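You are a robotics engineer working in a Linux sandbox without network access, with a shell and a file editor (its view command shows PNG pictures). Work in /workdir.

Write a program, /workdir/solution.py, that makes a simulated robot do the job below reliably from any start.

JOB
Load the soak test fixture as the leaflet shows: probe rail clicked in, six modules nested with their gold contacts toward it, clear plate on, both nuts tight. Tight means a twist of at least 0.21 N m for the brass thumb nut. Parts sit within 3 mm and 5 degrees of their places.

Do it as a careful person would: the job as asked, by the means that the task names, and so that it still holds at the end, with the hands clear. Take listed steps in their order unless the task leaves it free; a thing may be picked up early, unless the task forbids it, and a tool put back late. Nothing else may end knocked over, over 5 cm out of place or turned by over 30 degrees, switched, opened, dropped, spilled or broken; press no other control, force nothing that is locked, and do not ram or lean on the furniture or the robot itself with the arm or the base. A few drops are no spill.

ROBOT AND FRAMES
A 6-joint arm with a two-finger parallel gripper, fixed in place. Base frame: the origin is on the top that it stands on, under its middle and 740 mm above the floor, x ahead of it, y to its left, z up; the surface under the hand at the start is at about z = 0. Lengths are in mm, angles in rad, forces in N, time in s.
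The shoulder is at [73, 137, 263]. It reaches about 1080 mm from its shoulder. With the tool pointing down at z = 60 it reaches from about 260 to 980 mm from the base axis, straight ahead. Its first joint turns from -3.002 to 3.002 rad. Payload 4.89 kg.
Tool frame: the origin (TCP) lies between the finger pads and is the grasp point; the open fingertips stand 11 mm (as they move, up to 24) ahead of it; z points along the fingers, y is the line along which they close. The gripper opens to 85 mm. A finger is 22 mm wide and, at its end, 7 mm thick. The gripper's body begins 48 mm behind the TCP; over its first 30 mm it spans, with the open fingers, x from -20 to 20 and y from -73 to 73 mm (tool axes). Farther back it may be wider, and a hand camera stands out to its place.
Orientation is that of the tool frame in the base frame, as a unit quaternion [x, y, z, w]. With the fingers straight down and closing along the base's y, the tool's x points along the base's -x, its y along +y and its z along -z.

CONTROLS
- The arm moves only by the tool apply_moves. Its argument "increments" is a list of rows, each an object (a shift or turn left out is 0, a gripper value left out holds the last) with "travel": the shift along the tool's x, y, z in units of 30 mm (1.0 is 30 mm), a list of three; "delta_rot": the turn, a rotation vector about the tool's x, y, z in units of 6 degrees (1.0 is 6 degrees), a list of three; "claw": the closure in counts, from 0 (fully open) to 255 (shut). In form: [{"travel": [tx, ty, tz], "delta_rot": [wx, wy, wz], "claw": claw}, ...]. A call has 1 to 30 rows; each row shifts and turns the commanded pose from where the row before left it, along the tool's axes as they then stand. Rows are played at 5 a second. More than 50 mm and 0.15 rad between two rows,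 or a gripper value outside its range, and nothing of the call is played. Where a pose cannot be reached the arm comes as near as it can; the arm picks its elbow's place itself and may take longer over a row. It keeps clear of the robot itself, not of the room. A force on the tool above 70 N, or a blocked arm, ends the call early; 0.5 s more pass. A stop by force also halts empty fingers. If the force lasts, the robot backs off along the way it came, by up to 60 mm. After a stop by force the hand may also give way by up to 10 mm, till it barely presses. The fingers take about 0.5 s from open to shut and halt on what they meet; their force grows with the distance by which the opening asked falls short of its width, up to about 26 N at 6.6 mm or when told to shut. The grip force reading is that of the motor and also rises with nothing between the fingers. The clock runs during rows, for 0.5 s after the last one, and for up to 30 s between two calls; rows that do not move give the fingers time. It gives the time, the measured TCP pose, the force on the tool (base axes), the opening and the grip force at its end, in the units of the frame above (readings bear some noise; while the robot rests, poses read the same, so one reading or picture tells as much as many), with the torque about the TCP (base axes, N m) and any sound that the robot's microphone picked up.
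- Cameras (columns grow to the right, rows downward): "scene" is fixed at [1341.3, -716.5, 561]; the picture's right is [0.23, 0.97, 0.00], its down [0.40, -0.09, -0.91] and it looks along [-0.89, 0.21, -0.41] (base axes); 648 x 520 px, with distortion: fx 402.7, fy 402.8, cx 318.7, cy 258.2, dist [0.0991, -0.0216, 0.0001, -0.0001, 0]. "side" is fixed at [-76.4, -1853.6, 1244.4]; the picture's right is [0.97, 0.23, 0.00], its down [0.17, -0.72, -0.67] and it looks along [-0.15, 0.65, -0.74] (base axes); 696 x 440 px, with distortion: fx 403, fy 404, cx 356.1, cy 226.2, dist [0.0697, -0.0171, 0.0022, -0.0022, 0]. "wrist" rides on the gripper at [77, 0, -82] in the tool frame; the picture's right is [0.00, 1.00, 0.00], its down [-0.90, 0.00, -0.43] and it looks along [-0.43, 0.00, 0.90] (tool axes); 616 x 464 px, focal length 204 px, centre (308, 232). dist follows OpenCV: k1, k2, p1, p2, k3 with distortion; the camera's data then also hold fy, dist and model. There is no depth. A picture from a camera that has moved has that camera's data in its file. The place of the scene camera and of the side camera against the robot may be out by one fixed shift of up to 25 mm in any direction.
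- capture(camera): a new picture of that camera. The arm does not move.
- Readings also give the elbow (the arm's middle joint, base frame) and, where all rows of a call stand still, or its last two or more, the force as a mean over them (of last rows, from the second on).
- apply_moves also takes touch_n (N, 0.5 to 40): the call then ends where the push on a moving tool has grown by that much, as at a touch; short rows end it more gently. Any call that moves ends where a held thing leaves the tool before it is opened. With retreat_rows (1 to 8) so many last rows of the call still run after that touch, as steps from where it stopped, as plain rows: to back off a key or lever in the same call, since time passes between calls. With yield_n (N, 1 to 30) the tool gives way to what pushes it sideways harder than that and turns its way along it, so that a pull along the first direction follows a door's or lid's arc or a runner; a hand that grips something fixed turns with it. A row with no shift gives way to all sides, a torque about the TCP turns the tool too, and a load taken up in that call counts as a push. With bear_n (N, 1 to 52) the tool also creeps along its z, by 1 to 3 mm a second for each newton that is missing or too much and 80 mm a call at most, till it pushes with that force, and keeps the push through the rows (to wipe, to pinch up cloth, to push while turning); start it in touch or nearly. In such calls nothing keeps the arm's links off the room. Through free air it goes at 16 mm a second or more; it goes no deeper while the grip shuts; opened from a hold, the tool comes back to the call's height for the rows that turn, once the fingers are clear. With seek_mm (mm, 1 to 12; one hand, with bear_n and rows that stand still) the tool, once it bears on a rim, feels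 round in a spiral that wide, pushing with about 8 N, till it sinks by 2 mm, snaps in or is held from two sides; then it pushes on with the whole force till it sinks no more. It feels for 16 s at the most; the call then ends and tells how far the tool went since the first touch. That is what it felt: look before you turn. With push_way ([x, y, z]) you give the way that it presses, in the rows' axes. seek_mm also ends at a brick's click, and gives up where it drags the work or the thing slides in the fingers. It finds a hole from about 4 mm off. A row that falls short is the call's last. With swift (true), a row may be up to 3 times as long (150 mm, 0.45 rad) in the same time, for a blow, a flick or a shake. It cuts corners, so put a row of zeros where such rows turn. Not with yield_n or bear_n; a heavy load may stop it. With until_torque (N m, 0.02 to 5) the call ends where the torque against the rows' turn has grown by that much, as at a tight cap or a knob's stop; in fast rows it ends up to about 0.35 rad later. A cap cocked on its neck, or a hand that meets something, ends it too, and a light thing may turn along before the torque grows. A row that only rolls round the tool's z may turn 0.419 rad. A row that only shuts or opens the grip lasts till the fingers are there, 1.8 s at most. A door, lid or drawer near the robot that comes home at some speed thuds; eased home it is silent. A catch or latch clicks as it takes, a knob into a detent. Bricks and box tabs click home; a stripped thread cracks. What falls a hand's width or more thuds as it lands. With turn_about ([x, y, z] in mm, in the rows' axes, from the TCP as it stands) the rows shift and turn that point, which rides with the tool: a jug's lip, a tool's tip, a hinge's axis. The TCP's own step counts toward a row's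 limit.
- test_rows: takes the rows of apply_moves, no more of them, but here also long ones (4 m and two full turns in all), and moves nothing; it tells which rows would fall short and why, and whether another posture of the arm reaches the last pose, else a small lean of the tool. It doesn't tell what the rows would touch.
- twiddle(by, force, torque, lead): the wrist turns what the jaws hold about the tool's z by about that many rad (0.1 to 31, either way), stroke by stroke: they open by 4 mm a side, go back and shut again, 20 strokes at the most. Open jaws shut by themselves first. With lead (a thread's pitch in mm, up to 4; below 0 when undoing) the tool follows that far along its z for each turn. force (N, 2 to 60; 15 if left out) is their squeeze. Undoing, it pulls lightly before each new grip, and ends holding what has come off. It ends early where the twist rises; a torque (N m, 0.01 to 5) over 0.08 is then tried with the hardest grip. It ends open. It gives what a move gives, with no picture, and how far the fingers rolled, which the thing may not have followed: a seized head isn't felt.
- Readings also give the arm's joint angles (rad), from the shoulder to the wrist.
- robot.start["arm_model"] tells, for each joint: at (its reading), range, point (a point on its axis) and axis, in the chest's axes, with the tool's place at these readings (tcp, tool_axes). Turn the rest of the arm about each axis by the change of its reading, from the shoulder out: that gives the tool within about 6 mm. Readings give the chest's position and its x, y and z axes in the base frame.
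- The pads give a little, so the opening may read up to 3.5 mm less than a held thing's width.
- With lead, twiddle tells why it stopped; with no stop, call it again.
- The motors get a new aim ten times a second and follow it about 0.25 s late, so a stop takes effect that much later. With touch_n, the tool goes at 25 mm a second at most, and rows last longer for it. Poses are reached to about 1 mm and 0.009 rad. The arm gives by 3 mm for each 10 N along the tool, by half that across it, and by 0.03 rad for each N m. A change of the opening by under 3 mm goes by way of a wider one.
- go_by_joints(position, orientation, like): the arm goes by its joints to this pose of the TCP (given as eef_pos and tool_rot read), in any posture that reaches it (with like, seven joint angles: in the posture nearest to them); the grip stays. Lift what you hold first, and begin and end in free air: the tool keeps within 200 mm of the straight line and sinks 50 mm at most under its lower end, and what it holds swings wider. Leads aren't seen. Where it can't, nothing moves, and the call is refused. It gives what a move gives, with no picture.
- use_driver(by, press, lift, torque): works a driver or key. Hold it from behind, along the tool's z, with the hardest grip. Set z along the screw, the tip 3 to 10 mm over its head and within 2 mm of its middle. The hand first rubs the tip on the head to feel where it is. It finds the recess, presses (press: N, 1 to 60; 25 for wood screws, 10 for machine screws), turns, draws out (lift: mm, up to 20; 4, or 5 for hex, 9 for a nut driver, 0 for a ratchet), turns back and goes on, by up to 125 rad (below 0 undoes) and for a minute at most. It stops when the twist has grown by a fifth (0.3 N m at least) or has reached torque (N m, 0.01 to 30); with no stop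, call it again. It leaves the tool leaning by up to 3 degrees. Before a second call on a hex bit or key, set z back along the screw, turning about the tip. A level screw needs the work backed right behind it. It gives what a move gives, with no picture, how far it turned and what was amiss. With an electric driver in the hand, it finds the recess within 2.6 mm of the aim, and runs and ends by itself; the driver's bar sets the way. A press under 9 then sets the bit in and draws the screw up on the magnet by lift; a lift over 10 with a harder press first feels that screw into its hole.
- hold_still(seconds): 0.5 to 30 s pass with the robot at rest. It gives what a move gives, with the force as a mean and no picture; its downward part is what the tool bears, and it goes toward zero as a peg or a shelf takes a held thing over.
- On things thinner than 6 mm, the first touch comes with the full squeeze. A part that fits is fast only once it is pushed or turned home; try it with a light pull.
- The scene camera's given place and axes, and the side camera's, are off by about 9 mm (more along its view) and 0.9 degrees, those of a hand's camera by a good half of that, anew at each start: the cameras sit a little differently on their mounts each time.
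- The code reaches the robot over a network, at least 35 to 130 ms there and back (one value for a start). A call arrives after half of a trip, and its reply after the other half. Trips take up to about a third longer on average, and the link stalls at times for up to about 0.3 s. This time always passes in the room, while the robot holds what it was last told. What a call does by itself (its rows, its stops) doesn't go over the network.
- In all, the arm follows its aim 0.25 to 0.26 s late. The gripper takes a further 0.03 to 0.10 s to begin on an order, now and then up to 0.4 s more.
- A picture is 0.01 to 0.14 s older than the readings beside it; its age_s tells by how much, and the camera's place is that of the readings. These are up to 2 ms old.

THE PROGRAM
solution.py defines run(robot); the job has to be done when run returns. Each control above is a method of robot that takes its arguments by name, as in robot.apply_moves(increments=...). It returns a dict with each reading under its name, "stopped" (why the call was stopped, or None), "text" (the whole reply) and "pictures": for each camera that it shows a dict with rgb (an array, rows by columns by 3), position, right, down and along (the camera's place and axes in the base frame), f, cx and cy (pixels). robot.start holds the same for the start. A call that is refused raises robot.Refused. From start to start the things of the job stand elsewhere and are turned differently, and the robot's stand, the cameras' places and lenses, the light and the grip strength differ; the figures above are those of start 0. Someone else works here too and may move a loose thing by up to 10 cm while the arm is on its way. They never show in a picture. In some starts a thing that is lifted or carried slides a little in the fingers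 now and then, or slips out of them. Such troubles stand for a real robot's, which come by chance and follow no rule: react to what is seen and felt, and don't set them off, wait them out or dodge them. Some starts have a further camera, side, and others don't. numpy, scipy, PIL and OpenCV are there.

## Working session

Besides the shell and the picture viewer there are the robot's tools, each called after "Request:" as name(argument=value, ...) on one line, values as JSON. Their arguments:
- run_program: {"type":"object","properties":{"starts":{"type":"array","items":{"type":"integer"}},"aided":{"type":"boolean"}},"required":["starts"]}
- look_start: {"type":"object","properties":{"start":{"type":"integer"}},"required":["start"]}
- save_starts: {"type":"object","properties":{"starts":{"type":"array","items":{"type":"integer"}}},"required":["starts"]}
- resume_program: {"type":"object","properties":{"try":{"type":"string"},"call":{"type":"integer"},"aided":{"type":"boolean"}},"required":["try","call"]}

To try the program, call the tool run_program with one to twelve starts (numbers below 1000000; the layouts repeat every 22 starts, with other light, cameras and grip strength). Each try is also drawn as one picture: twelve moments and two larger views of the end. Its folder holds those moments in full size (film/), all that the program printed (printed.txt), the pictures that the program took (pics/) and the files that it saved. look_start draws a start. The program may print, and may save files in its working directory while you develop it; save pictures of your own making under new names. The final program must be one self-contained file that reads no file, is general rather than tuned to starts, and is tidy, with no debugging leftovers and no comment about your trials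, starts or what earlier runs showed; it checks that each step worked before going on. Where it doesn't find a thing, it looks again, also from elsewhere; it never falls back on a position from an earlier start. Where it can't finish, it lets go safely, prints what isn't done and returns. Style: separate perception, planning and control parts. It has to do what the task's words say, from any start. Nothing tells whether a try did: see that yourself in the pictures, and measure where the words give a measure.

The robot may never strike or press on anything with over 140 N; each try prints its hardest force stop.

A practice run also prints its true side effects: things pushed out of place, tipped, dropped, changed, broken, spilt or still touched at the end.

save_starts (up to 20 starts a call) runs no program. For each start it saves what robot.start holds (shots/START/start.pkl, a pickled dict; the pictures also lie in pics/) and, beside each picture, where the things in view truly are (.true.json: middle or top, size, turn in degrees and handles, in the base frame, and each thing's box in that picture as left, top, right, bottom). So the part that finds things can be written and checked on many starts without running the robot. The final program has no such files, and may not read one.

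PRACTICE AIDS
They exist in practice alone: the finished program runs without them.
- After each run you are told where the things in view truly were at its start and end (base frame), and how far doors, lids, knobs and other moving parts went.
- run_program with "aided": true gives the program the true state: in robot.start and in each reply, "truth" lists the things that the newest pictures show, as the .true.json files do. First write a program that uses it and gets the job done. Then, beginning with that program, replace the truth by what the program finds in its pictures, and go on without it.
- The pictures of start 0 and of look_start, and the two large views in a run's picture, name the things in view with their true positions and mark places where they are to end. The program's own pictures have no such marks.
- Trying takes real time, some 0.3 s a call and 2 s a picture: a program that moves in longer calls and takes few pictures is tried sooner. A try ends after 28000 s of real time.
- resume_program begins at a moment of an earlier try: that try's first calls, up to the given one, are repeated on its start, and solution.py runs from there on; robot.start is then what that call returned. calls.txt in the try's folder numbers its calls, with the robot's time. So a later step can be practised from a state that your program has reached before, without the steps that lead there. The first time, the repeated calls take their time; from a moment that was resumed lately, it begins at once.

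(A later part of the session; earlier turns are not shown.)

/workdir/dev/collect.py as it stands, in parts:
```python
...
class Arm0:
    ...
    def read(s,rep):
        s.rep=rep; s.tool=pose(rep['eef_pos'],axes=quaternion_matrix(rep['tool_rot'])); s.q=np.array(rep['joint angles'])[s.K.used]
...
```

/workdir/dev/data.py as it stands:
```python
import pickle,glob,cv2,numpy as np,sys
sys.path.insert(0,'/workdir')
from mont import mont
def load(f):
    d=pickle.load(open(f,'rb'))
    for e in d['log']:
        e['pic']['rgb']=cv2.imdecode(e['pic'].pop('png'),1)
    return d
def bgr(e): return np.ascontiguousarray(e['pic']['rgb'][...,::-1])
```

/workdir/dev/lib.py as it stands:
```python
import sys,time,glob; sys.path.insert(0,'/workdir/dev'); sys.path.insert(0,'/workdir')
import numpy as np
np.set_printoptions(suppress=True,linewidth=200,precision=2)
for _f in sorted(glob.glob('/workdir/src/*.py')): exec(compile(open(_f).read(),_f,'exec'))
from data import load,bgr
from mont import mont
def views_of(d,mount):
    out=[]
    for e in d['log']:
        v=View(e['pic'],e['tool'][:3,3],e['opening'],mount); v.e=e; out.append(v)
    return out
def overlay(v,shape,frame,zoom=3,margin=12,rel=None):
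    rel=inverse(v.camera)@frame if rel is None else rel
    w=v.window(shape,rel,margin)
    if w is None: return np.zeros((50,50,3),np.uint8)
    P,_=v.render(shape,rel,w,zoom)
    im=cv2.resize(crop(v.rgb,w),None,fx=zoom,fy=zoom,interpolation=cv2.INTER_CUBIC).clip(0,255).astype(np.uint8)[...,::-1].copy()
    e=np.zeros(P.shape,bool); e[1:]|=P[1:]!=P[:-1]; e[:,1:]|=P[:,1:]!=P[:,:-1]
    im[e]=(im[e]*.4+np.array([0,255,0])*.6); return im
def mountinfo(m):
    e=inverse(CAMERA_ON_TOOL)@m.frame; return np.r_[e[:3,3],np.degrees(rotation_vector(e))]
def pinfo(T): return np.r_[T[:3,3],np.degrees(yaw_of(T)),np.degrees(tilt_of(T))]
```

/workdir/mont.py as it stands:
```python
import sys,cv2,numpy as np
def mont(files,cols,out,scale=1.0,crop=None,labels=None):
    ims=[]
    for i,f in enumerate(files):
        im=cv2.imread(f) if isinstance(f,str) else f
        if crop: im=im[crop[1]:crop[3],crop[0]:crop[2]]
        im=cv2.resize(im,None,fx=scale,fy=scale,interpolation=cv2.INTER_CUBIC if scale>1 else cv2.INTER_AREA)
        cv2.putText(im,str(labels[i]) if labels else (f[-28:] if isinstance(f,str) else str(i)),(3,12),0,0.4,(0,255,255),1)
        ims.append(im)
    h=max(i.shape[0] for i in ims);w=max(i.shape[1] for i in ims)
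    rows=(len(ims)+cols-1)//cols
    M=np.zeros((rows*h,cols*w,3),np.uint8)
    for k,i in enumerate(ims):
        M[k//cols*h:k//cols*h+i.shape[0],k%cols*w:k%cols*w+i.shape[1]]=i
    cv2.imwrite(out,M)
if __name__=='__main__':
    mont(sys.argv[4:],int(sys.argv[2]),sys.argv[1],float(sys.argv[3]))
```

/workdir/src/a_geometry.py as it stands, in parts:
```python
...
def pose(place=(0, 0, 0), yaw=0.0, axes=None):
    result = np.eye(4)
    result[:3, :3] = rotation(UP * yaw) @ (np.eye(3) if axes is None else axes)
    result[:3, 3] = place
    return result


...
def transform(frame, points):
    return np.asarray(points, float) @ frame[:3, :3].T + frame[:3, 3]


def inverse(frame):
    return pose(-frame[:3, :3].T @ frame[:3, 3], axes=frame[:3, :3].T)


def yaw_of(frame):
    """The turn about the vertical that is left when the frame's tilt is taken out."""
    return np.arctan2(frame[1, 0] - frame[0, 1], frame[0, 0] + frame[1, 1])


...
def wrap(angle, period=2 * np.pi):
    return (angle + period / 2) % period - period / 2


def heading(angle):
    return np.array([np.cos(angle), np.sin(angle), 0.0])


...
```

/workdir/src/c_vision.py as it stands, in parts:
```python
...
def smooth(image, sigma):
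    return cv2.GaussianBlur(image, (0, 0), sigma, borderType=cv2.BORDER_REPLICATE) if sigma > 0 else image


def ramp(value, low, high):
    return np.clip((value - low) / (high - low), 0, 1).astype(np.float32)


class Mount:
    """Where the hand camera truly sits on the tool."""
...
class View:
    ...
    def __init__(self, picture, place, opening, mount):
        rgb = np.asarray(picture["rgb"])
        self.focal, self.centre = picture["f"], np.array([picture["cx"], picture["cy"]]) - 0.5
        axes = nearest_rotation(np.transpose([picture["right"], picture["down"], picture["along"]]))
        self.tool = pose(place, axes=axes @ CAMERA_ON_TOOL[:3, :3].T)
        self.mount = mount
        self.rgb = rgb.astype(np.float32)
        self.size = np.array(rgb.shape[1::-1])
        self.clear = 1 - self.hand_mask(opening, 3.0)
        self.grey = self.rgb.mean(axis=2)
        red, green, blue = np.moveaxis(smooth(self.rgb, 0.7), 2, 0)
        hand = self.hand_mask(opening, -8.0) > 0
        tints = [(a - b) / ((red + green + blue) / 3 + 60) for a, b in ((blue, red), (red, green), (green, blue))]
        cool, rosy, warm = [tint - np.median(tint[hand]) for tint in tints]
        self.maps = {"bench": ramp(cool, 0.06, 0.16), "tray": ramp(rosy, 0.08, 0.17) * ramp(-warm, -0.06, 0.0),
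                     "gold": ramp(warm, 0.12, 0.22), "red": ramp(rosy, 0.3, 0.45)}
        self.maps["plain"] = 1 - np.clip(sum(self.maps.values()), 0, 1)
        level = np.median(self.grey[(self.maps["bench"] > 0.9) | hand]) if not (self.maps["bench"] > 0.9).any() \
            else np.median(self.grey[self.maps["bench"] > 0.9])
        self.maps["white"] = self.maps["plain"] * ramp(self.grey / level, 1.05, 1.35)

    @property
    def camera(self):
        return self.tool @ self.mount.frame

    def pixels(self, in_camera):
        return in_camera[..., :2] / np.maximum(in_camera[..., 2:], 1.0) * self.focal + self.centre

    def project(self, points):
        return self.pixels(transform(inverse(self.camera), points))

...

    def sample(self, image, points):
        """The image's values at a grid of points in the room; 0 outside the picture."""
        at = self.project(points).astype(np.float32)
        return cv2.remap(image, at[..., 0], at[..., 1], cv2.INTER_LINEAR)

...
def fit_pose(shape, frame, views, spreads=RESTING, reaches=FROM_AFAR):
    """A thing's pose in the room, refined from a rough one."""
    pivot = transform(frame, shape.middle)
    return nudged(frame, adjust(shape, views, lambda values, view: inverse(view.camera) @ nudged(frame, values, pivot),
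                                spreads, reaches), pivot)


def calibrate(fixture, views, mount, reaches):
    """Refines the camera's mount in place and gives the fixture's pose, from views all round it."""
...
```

```bash
cd /workdir; python - <<'E'
s=open('src/c_vision.py').read()
a=s.index('        level = np.median('); b=s.index('    @property')
s=s[:a]+'''        blue_parts = self.grey[self.maps["bench"] > 0.9]
        level = np.median(blue_parts if blue_parts.size > 500 else self.grey)
        self.maps["white"] = self.maps["plain"] * ramp(self.grey / level, 1.05, 1.35)
        self.maps["dark"] = self.maps["plain"] - self.maps["white"]

'''+s[b:]
a=s.index('    def sample(self')
s=s[:a]+'''    def unhidden(self, solids):
        """1 where a pixel shows neither the hand nor one of these convex solids."""
        mask = np.zeros(self.size[::-1], np.uint8)
        for solid in solids:
            points = transform(inverse(self.camera), solid)
            front, back = points[points[:, 2] >= 10], points[points[:, 2] < 10]
            cuts = [a + (b - a) * (a[2] - 10) / (a[2] - b[2]) for a in front for b in back]
            if len(front):
                outline = np.round(self.pixels(np.vstack([front] + cuts))).astype(np.int32)
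                cv2.fillConvexPoly(mask, cv2.convexHull(outline), 1)
        return self.clear * (1 - cv2.dilate(mask, np.ones((5, 5), np.uint8)))

'''+s[a:]
open('src/c_vision.py','w').write(s)
E
cat > src/d_find.py <<'E'

# =====================================================================================
# Perception: finding the things
# =====================================================================================

class Chart:
    """The colour classes of several pictures, laid on one level square."""

    def __init__(self, views, centre, half, cell, height, solids=()):
        self.cell, steps = cell, np.arange(-half, half + cell / 2, cell)
        self.points = np.dstack([*np.meshgrid(centre[0] + steps, centre[1] + steps), np.full((len(steps),) * 2, height)])
        self.maps, self.weight = dict.fromkeys(views[0].maps, 0), 0
        for view in views:
            offset = self.points - view.camera[:3, 3]
            distance = np.linalg.norm(offset, axis=2)
            weight = ((offset[..., 2] / distance) ** 2 * (300 / distance) ** 2).astype(np.float32)
            at = view.project(self.points).astype(np.float32)
            weight *= cv2.remap(view.unhidden(solids), at, None, cv2.INTER_LINEAR) * (offset @ view.camera[:3, 2] > 10)
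            self.weight = self.weight + weight
            for name, image in view.maps.items():
                self.maps[name] = self.maps[name] + weight * cv2.remap(image, at, None, cv2.INTER_LINEAR)
        self.maps = {name: image / (self.weight + 1e-9) for name, image in self.maps.items()}
        self.seen = (self.weight > 0.01).astype(np.float32)

    def mean_under(self, image, kernel, least_seen):
        """The mean of what was seen of a map under a kernel, and whether enough of it was seen."""
        kernel = kernel.astype(np.float32) / kernel.sum()
        share, total = (cv2.filter2D(part, -1, kernel, borderType=cv2.BORDER_CONSTANT) for part in (self.seen, image * self.seen))
        return total / np.maximum(share, 1e-3), share > least_seen

    def kernel_axes(self, radius, yaw):
        steps = np.arange(-int(radius / self.cell), int(radius / self.cell) + 1) * self.cell
        x, y = np.meshgrid(steps, steps)
        return x * np.cos(yaw) + y * np.sin(yaw), y * np.cos(yaw) - x * np.sin(yaw)

    def standing_out(self, inner_map, inner, ring_map, ring):
        inside, inside_seen = self.mean_under(inner_map, inner, 0.6)
        around, around_seen = self.mean_under(ring_map, ring, 0.3)
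        return (inside - around) * (inside_seen & around_seen)

    def best_rectangle(self, inner_map, ring_map, length, width, ring, allowed=1.0):
        """Score and pose of the rectangle that stands out best from a ring round it."""
        best = (-1.0, None)
        for yaw in np.arange(0, np.pi, min(0.15, 3.5 * self.cell / length)):
            x, y = self.kernel_axes(np.hypot(length, width) / 2 + 1.5 * ring, yaw)
            outside = np.maximum(np.abs(x) - length / 2, np.abs(y) - width / 2)
            score = self.standing_out(inner_map, outside < 0, ring_map, (outside > 3) & (outside < ring)) * allowed
            spot = np.unravel_index(np.argmax(score), score.shape)
            if score[spot] > best[0]:
                best = (float(score[spot]), pose(self.points[spot] * [1, 1, 0], yaw))
        return best

    def spots(self, image, radius, ring, least, allowed=1.0):
        """Scores and places of round patches that stand out, best first."""
        distance = np.hypot(*self.kernel_axes(ring + 8, 0))
        score = self.standing_out(image, distance < radius, image, (distance > ring) & (distance < ring + 8))
        score = smooth(score, 3 / self.cell) * allowed
        found = []
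        while score.max() > least and len(found) < 12:
            spot = np.unravel_index(np.argmax(score), score.shape)
            found.append((float(score[spot]), self.points[spot] * [1, 1, 0]))
            score[np.linalg.norm(self.points - self.points[spot], axis=2) < 2.4 * radius] = 0
        return found

    def within(self, frame, half_x, half_y):
        local = transform(inverse(frame), self.points)
        return (np.abs(local[..., 0]) < half_x) & (np.abs(local[..., 1]) < half_y)


def box_corners(x, y, z):
    return np.array([(a, b, c) for a in x for b in y for c in z], float)


PEDESTAL = ((-117.0, 152.0), (-214.0, 137.0), (60.0, 102.0))
ROBOT_BASE = [box_corners(*PEDESTAL), box_corners((-20, 140), (-80, 80), (100, 330))]


def solid_of(kind, frame):
    return transform(frame, SHAPES[kind].hull)


def find_fixture(views):
    """The fixture's rough pose, without regard to its label's side, or None."""
    chart = Chart(views, (400, 0), 800, 6, DECK_Z, ROBOT_BASE)
    score, frame = chart.best_rectangle(chart.maps["dark"], 1 - chart.maps["bench"], 280, 156, 24)
    return fit_pose(SHAPES["fixture"], frame, views, reaches=(8, 6, 4, 3)) if score > 0.3 else None


def label_forward(fixture, views):
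    """The fixture's pose, turned so that its white name label is on the +y side."""
    def brightness(side):
        levels = []
        for view in views:
            camera = transform(inverse(fixture), view.camera[:3, 3])
            if side * camera[1] - 78 > 0.25 * camera[2]:
                strip = transform(fixture, [[(x, 78 * side, 7) for x in range(-40, 41, 4)]])
                if view.sample(view.clear, strip).min() > 0.99:
                    deck = view.sample(view.grey, transform(fixture, [[(x, 45 * side, DECK_Z) for x in (-105, -95, 95, 105)]]))
                    levels.append(view.sample(view.grey, strip).mean() / (np.median(deck) + 10))
        return np.mean(levels) if levels else 1.0

    return fixture if brightness(1) >= brightness(-1) else fixture @ pose(yaw=np.pi)


def find_bench(views, fixture):
    """The bench top's pose (axes near the fixture's) and its half sizes."""
    chart = Chart(views, fixture[:3, 3], 1100, 6, 0, ROBOT_BASE)
    blue = cv2.morphologyEx(((chart.maps["bench"] > 0.5) * chart.seen).astype(np.uint8), cv2.MORPH_OPEN, np.ones((5, 5)))
    labels, _ = ndimage.label(blue | chart.within(fixture, 190, 130))
    top = labels == labels[labels.shape[0] // 2, labels.shape[1] // 2]
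    centre, size, degrees = cv2.minAreaRect(chart.points[top][:, :2].astype(np.float32))
    turn = np.radians(degrees) - yaw_of(fixture)
    if abs(wrap(turn, np.pi)) > np.pi / 4:
        size = size[::-1]
    return pose((*centre, 0), yaw_of(fixture) + wrap(turn, np.pi / 2)), np.array(size) / 2


def find_leaflet(views, fixture):
    """The pose of the leaflet's stand, or None. Its foot is a long white edge that faces the fixture."""
    chart = Chart(views, fixture[:3, 3], 650, 6, 0, ROBOT_BASE)
    toward = fixture[:3, 3] - chart.points
    best = (0.3, None)
    for yaw in yaw_of(fixture) + np.arange(-np.pi, np.pi, 0.07):
        x, y = chart.kernel_axes(LEAFLET_WIDTH / 2 + 50, yaw)
        beyond = np.abs(x) - LEAFLET_WIDTH / 2
        face = (beyond < 0) & (y < 0) & (y > -40)
        ring = (beyond < 40) & (y < 20) & (y > -40) & ~((beyond < 4) & (y < 4))
        score = chart.standing_out(chart.maps["white"], face, 1 - chart.maps["bench"], ring)
        score *= (toward @ heading(yaw + np.pi / 2) > 0.6 * np.linalg.norm(toward, axis=2))
        spot = np.unravel_index(np.argmax(score), score.shape)
        if score[spot] > best[0]:
            best = (score[spot], pose(chart.points[spot], yaw))
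    return None if best[1] is None else fit_pose(SHAPES["leaflet"], best[1], views, reaches=(10, 8, 5, 3))


def rough_parts(kind, chart, allowed):
    """Scores and rough poses of what looks like a part of this kind, best first."""
    maps = chart.maps
    if kind == "rail":
        found = [chart.best_rectangle(maps["white"], maps["white"], 198, 24, 22, allowed)]
    elif kind == "plate":
        found = [chart.best_rectangle(maps["red"], maps["red"], 78, 16, 22, allowed)]
    elif kind == "nut":
        found = [(score, pose(place)) for score, place in chart.spots(maps["gold"], 12, 20, 0.15, allowed)]
    else:
        steel = np.maximum(maps["plain"] - 3 * maps["gold"], 0)
        found = [(score, pose(place)) for score, place in chart.spots(steel, 13, 28, 0.2, allowed)]
    return [entry for entry in found if entry[0] > 0.15]

E
cat > dev/t2.py <<'E'
from lib import *
import pickle
ims=[];out={}
for f in sorted(glob.glob('/workdir/runs/01[456]_start*/data.pkl')):
    d=load(f); m=Mount(); V=views_of(d,m); H=[v for v in V if v.e['tag']=='high']; t=time.time(); st=int(f.split('/')[-2].split('start')[1])
    F=find_fixture(H)
    if F is None: print(f,'no fixture'); continue
    F0=F; F=calibrate(F,H,m,(6,4,3)); F=calibrate(F,V,m,(8,6,4,2.5,1.5,1.5)); F=label_forward(F,V); t1=time.time()-t
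    B,half=find_bench(H,F); L=find_leaflet(H,F)
    tl=[u for u in d['truth'] if u['name']=='leaflet']
    print(st,pinfo(F0)[[0,1,3]],pinfo(F)[[0,1,3]],mountinfo(m),'B',pinfo(inverse(F)@B)[[0,1,3]],half,'L',None if L is None else pinfo(L@pose((0,-96.5,0)))[[0,1,3]],[(u['centre'][:2],u['yaw']) for u in tl],round(t1),round(time.time()-t))
    out[st]=(F,m.frame,B,half,L)
    c=Chart(H,(500,-100),650,3,12,ROBOT_BASE+([solid_of('leaflet',L)] if L is not None else []))
    ims.append((np.dstack([c.maps['bench']*.6+c.maps['white'],c.maps['white']+c.maps['gold']+.4*c.maps['dark'],c.maps['tray']*.5+c.maps['gold']+c.maps['red']+c.maps['white']]).clip(0,1)*255*c.seen[...,None]).astype(np.uint8)[::-1].copy())
pickle.dump(out,open('/workdir/tmp/world.pkl','wb'))
mont(ims[:12],4,'/workdir/tmp/a.png')
E
cd dev; python t2.py
```

```text
29 [481.97 121.31  -0.43] [479.53 125.48  -0.07] [-2.27  1.78  2.6  -0.01 -0.3  -0.28] B [ 1.01 -5.    0.07] [597. 393.] L [ 487.94 -169.08   -2.8 ] [([489.0, -168.0], 177.0)] 8 15
41 [ 430.6  -251.36  134.67] [ 428.06 -251.42  -44.96] [ 0.73 -2.88  1.17 -0.21  0.24 -0.34] B [-2.14 -7.5  -0.36] [606.66 397.3 ] L [ 153.46 -412.63  -44.13] [([151.0, -412.0], 136.0)] 7 14
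/workdir/runs/015_start22/data.pkl no fixture
23 [ 480.78 -271.56   -0.07] [ 479.93 -275.03   -0.03] [ 1.24 -1.37 -5.62  0.02 -0.24 -0.24] B [  1.01 -11.     0.03] [597. 393.] L [ 505.92 -586.8    -0.39] [([505.0, -583.0], 180.0)] 7 14
24 [ 477.53 -275.75   -0.95] [ 479.65 -275.47    0.03] [ 6.03  0.9   3.06  0.23  0.22 -0.15] B [ 4.36 -7.77 -0.53] [600.29 393.48] L [ 474.34 -580.15    0.03] [([480.0, -579.0], 180.0)] 7 14
25 [ 483.36 -279.5    -0.28] [ 479.81 -275.      0.04] [ 0.82  6.09  5.9   0.19 -0.16  0.75] B [-2.   -5.   -0.04] [594. 393.] L [ 478.36 -580.96   -0.39] [([480.0, -579.0], -180.0)] 7 15
26 [ 472.74 -277.92  179.67] [ 479.75 -275.35    0.03] [ 5.76 -2.57 -6.2  -0.07  0.44  0.17] B [ 5.78 -4.04 -1.16] [593.83 392.98] L [ 473.27 -579.94   -0.08] [([480.0, -579.0], 180.0)] 8 15
27 [ 477.9  -277.39  179.03] [ 479.93 -275.26    0.  ] [ 1.43  3.88 -6.07 -0.75  0.29 -0.47] B [  4. -11.  -0.] [600. 393.] L [ 473.77 -579.78   -0.03] [([480.0, -579.0], 180.0)] 8 15
28 [ 481.23 -274.64   -0.19] [ 479.91 -275.19    0.09] [ 1.15  2.81  6.59  0.46  0.38 -0.12] B [  0.98 -11.    -0.09] [597. 393.] L [ 480.64 -570.63    3.18] [([483.0, -568.0], -177.0)] 6 13
30 [ 480.57 -275.12    0.14] [ 479.76 -275.05    0.02] [-1.52 -0.57  4.54  0.07  0.05  0.16] B [  4.   -11.    -0.02] [600. 393.] L [ 456.44 -580.65    2.84] [([462.0, -578.0], -177.0)] 7 15
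31 [ 479.12 -278.78   -0.82] [ 479.74 -275.26   -0.05] [-0.93 -3.13  8.39  0.37  0.37  0.34] B [ 5.17 -7.45 -0.35] [595.1  393.62] L [ 482.2  -582.69    0.03] [([480.0, -579.0], 180.0)] 7 13
32 [1162.31 -208.22   90.61] [1165.77 -210.67   89.75] [ 0.89 -2.06  2.66  0.16  0.16  0.47] B [ 92.61 300.21 -17.44] [216.4  489.42] L [ 716.18 -601.81  -21.78] [([475.0, -568.0], 175.0)] 5 13
33 [ 471.44 -277.79    1.67] [ 479.7  -275.04   -0.  ] [-7.17 -0.99 -2.88  0.13 -0.39 -0.11] B [ 4. -8.  0.] [600. 396.] L [ 475.08 -579.23    3.17] [([481.0, -573.0], -176.0)] 9 16
34 [ 473.4  -274.95    0.71] [ 479.59 -274.67    0.01] [  4.04  -1.35 -12.71   0.05   0.66   0.98] B [  1.   -11.    -0.01] [597. 393.] L [ 538.98 -573.03   -0.89] [([540.0, -572.0], 179.0)] 8 15
```

View /workdir/tmp/a.png

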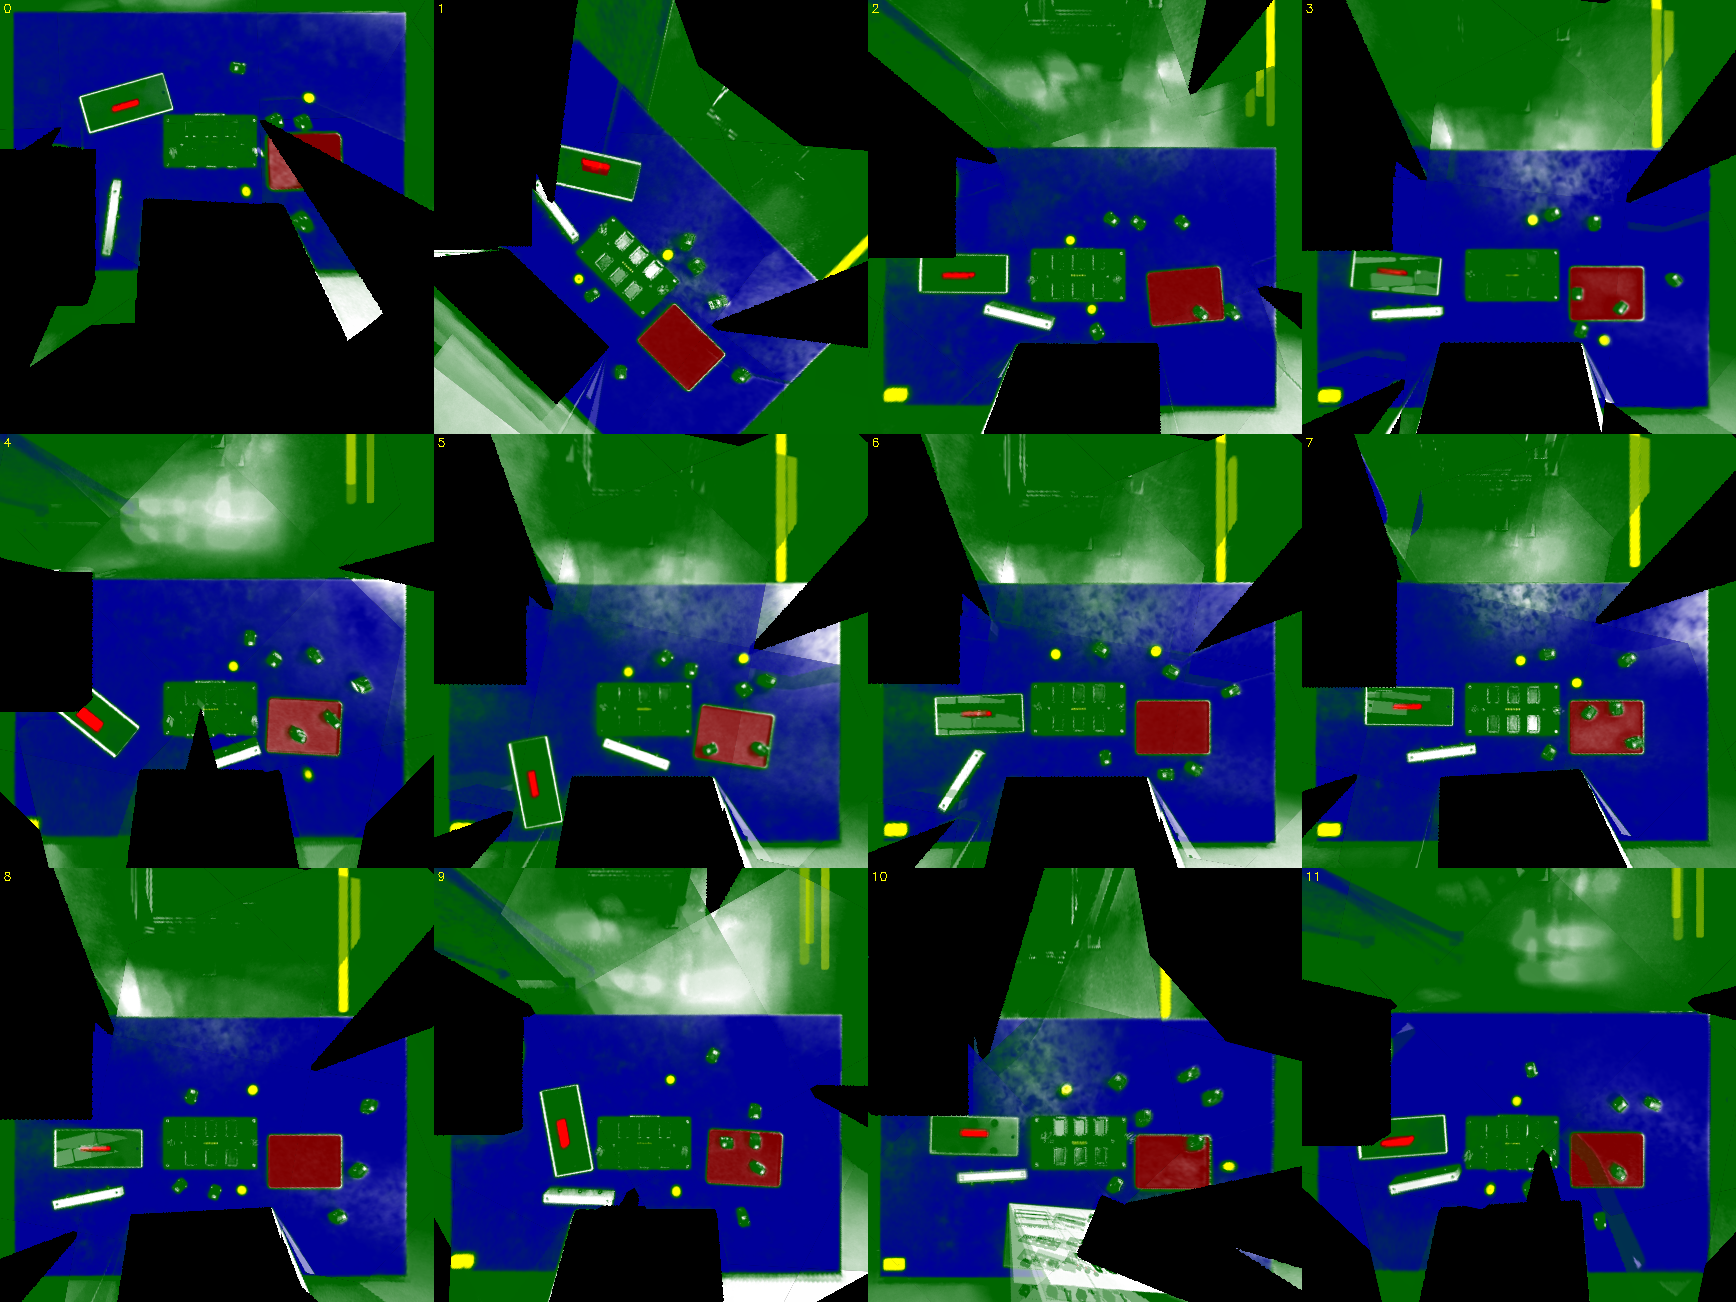

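```bash
cd /workdir; ls; wc -l src/*.py dev/*.py; cat src/a_geometry.py src/b_shapes.py
```

```text
dev
mont.py
pics
runs
shots
solution.py
src
start0
tmp
   79 src/a_geometry.py
  147 src/b_shapes.py
  254 src/c_vision.py
  149 src/d_find.py
   95 src/k_kin.py
   57 dev/ba.py
   51 dev/base.py
   54 dev/base2.py
   56 dev/collect.py
    9 dev/data.py
   53 dev/geo.py
   24 dev/kin.py
   17 dev/lay.py
   22 dev/lib.py
   16 dev/m1.py
    6 dev/snaps.py
   19 dev/t1.py
   16 dev/t2.py
 1124 total
import cv2
import numpy as np
from scipy import ndimage
from scipy.optimize import least_squares
from scipy.spatial import ConvexHull

# =====================================================================================
# Geometry (mm and rad; poses are 4 x 4 matrices)
# =====================================================================================

UP = np.array([0.0, 0.0, 1.0])
FINGERS_DOWN = np.diag([-1.0, 1.0, -1.0])


def rotation(vector):
    return cv2.Rodrigues(np.asarray(vector, float))[0]


def rotation_vector(matrix):
    return cv2.Rodrigues(np.ascontiguousarray(matrix[:3, :3]))[0].ravel()


def quaternion_matrix(quaternion):
    axis, w = np.array(quaternion[:3], float), quaternion[3]
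    size = np.linalg.norm(axis)
    return rotation(axis * 2 * np.arctan2(size, w) / max(size, 1e-12))


def nearest_rotation(matrix):
    u, _, v = np.linalg.svd(np.asarray(matrix, float))
    return u @ v


def pose(place=(0, 0, 0), yaw=0.0, axes=None):
    result = np.eye(4)
    result[:3, :3] = rotation(UP * yaw) @ (np.eye(3) if axes is None else axes)
    result[:3, 3] = place
    return result


def tool_pose(place, yaw, pitch=0.0):
    """Fingers down, then pitched about the line along which they close."""
    return pose(place, yaw, rotation([0, pitch, 0]) @ FINGERS_DOWN)


def shifted(frame, offset):
    result = frame.copy()
    result[:3, 3] += offset
    return result


def transform(frame, points):
    return np.asarray(points, float) @ frame[:3, :3].T + frame[:3, 3]


def inverse(frame):
    return pose(-frame[:3, :3].T @ frame[:3, 3], axes=frame[:3, :3].T)


def yaw_of(frame):
    """The turn about the vertical that is left when the frame's tilt is taken out."""
    return np.arctan2(frame[1, 0] - frame[0, 1], frame[0, 0] + frame[1, 1])


def tilt_of(frame):
    return np.arccos(np.clip(frame[2, 2], -1, 1))


def wrap(angle, period=2 * np.pi):
    return (angle + period / 2) % period - period / 2


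def heading(angle):
    return np.array([np.cos(angle), np.sin(angle), 0.0])


def flat_distance(a, b):
    return float(np.hypot(a[0] - b[0], a[1] - b[1]))


# =====================================================================================
# The things of the job, as solids with their foot at z = 0
# =====================================================================================

TONES = {"steel": 0.42, "fin": 0.5, "label": 0.95, "print": 0.62, "black": 0.1, "screw": 0.7, "gold": 0.55,
         "white": 0.9, "hole": 0.15, "red": 0.3, "glass": 0.5, "rim": 0.8, "foam": 0.4, "deck": 0.2, "clutter": 0.4,
         "background": 0.45}


class Shape:
    """Flat faces, grouped into patches that each show one colour in a picture."""

    def __init__(self):
        self.faces, self.normals, self.patch_of, self.patches = [], [], [], [("background", 0)]

    def face(self, corners, normal, patch):
        if patch not in self.patches:
            self.patches.append(patch)
        self.faces.append(np.array(corners, float))
        self.normals.append(np.array(normal, float))
        self.patch_of.append(self.patches.index(patch))

    def prism(self, material, profile, axis, low, high, shaded=True):
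        """A counter-clockwise convex profile, drawn out along one axis."""
        def lift(points, height):
            return np.roll(np.c_[np.reshape(points, (-1, 2)), np.full(len(points), height)], axis + 1, axis=1)

        def add(corners, normal):
            self.face(corners, normal, (material, tuple(np.round(normal, 1)) if shaded else 0))

        profile = np.array(profile, float)
        add(lift(profile, high), np.eye(3)[axis])
        if high > low:
            add(lift(profile, low), -np.eye(3)[axis])
            for a, b in zip(profile, np.roll(profile, -1, axis=0)):
                outward = lift([[b[1] - a[1], a[0] - b[0]]], 0)[0] / np.linalg.norm(b - a)
                add(np.r_[lift([a, b], low), lift([b, a], high)], outward)

    def box(self, material, x, y, z, shaded=True):
        (x0, x1), (y0, y1) = sorted(x), sorted(y)
        self.prism(material, [(x0, y0), (x1, y0), (x1, y1), (x0, y1)], 2, *z, shaded)

    def cylinder(self, material, centre, radius, axis, low, high, sides=12):
        angles = np.arange(sides) * 2 * np.pi / sides
        radius *= np.sqrt(2 * np.pi / sides / np.sin(2 * np.pi / sides))
        self.prism(material, np.c_[np.cos(angles), np.sin(angles)] * radius + centre, axis, low, high, False)

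    def finish(self, spacing):
        """Closes the shape, and marks points at this spacing along the edges of its faces."""
        self.corners = np.concatenate(self.faces)
        self.starts = np.cumsum([0] + [len(face) for face in self.faces])
        self.normals, self.patch_of = np.array(self.normals), np.array(self.patch_of)
        self.hull = self.corners[ConvexHull(self.corners).vertices]
        self.middle = (self.corners.min(0) + self.corners.max(0)) / 2
        self.materials = np.array([material for material, _ in self.patches])
        self.tones = np.array([TONES[material] for material in self.materials], np.float32)
        marks = []
        for number, face in enumerate(self.faces):
            for a, b in zip(face, np.roll(face, -1, axis=0)):
                count = max(1, round(np.linalg.norm(b - a) / spacing))
                marks += [np.r_[a + (b - a) * (k + 0.5) / count, (b - a) / np.linalg.norm(b - a), face.mean(0), number]
                          for k in range(count)]
        marks = np.array(marks)
        self.marks, self.tangents, self.inward = marks[:, :3], marks[:, 3:6], marks[:, 6:9]
        self.face_of = marks[:, 9].astype(int)
        return self


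def module_shape():
    """The gold contacts are at -y, the top label and the black connector at +y."""
    shape = Shape()
    shape.prism("steel", [(-19, 0), (16, 0), (16, 24), (-13, 24), (-19, 14)], 0, -12, 12)
    shape.box("steel", (-12, 12), (16, 20), (0, 13))
    shape.box("black", (-8, 8), (16, 20), (14, 22.5), False)
    shape.box("label", (-5.6, 5.6), (7, 15.5), (24.2, 24.2), False)
    shape.box("print", (-4, 4), (8.7, 13.8), (24.3, 24.3), False)
    shape.cylinder("gold", (8, 0), 3.5, 1, -19.4, -19, 8)
    for side in (-1, 1):
        shape.box("fin", (6 * side, 10 * side), (-12, 12), (24, 28))
        shape.box("print", (12 * side, 12.2 * side), (-3, 15.5), (7.5, 19), False)
        shape.cylinder("screw", (-11, 13), 4.2, 0, *sorted((12 * side, 15.5 * side)), 8)
    return shape.finish(1.5)


def rail_shape():
    shape = Shape()
    shape.box("white", (-99, 99), (-12, 12), (0, 26))
    for side in (-1, 1):
        shape.cylinder("hole", (88 * side, 0), 3.3, 2, 26.1, 26.1)
    for x in NEST_COLUMNS:
        shape.cylinder("clutter", (10, x), 6, 1, -20, 20, 6)
    return shape.finish(3)


def plate_shape():
    shape = Shape()
    shape.box("glass", (-130, 130), (-56, 56), (6, 6), False)
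    shape.box("red", (-39, 39), (-8, 8), (14, 38))
    for side in (-1, 1):
        shape.box("rim", (-130, 130), (54.8 * side, 56 * side), (6, 14), False)
        shape.box("rim", (128.8 * side, 130 * side), (-56, 56), (6, 14), False)
        shape.cylinder("hole", (POST_X * side, 0), 4.7, 2, 6.1, 14)
        for x in NEST_COLUMNS:
            shape.cylinder("foam", (x, NEST_Y * side), 11, 2, 6.1, 6.1, 16)
    return shape.finish(4)


def nut_shape():
    shape = Shape()
    shape.cylinder("screw", (0, 0), 14, 2, 0, 13.9, 20)
    shape.cylinder("gold", (0, 0), 14, 2, 14, 14, 20)
    shape.cylinder("hole", (0, 0), 4.5, 2, 14.1, 14.1)
    return shape.finish(1.5)


def fixture_shape():
    """The name label is on the +y side."""
    shape = Shape()
    shape.box("deck", (-140, 140), (-78, 78), (0, DECK_Z))
    shape.box("clutter", (-52, 52), (78, 78.2), (1, 13), False)
    for k in range(6):
        shape.box("gold", (8 * k - 22, 8 * k - 18), (-4, 4), (14.3, 14.3), False)
    for side in (-1, 1):
        shape.box("clutter", (-80, 80), (17 * side, 70 * side), (DECK_Z, 25), False)
        shape.cylinder("clutter", (88 * side, 0), 4, 2, DECK_Z, 28, 6)
        shape.cylinder("clutter", (POST_X * side, 0), 9, 2, DECK_Z, STUD_TOP, 6)
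        for y in (-66, 66):
            shape.cylinder("screw", (128 * side, y), 5, 2, DECK_Z, 17.8)
    return shape.finish(4)


def leaflet_shape():
    """The printed face rises from its foot at y = 0 toward -y."""
    shape = Shape()
    shape.prism("white", [(-LEAFLET_DEPTH, 0), (0, 0), (-LEAFLET_DEPTH, LEAFLET_HEIGHT)], 0,
                -LEAFLET_WIDTH / 2, LEAFLET_WIDTH / 2)
    return shape.finish(8)


NEST_COLUMNS, NEST_Y, NEST_FLOOR = (-60.0, 0.0, 60.0), 42.5, 16.0
DECK_Z, POST_X, POST_SHOULDER, STUD_TOP = 14.0, 116.0, 50.0, 68.0
LEAFLET_WIDTH, LEAFLET_DEPTH, LEAFLET_HEIGHT = 420.0, 193.0, 265.0
TRAY_FLOOR = 4.0
SHAPES = {"module": module_shape(), "rail": rail_shape(), "plate": plate_shape(), "nut": nut_shape(),
          "fixture": fixture_shape(), "leaflet": leaflet_shape()}
```

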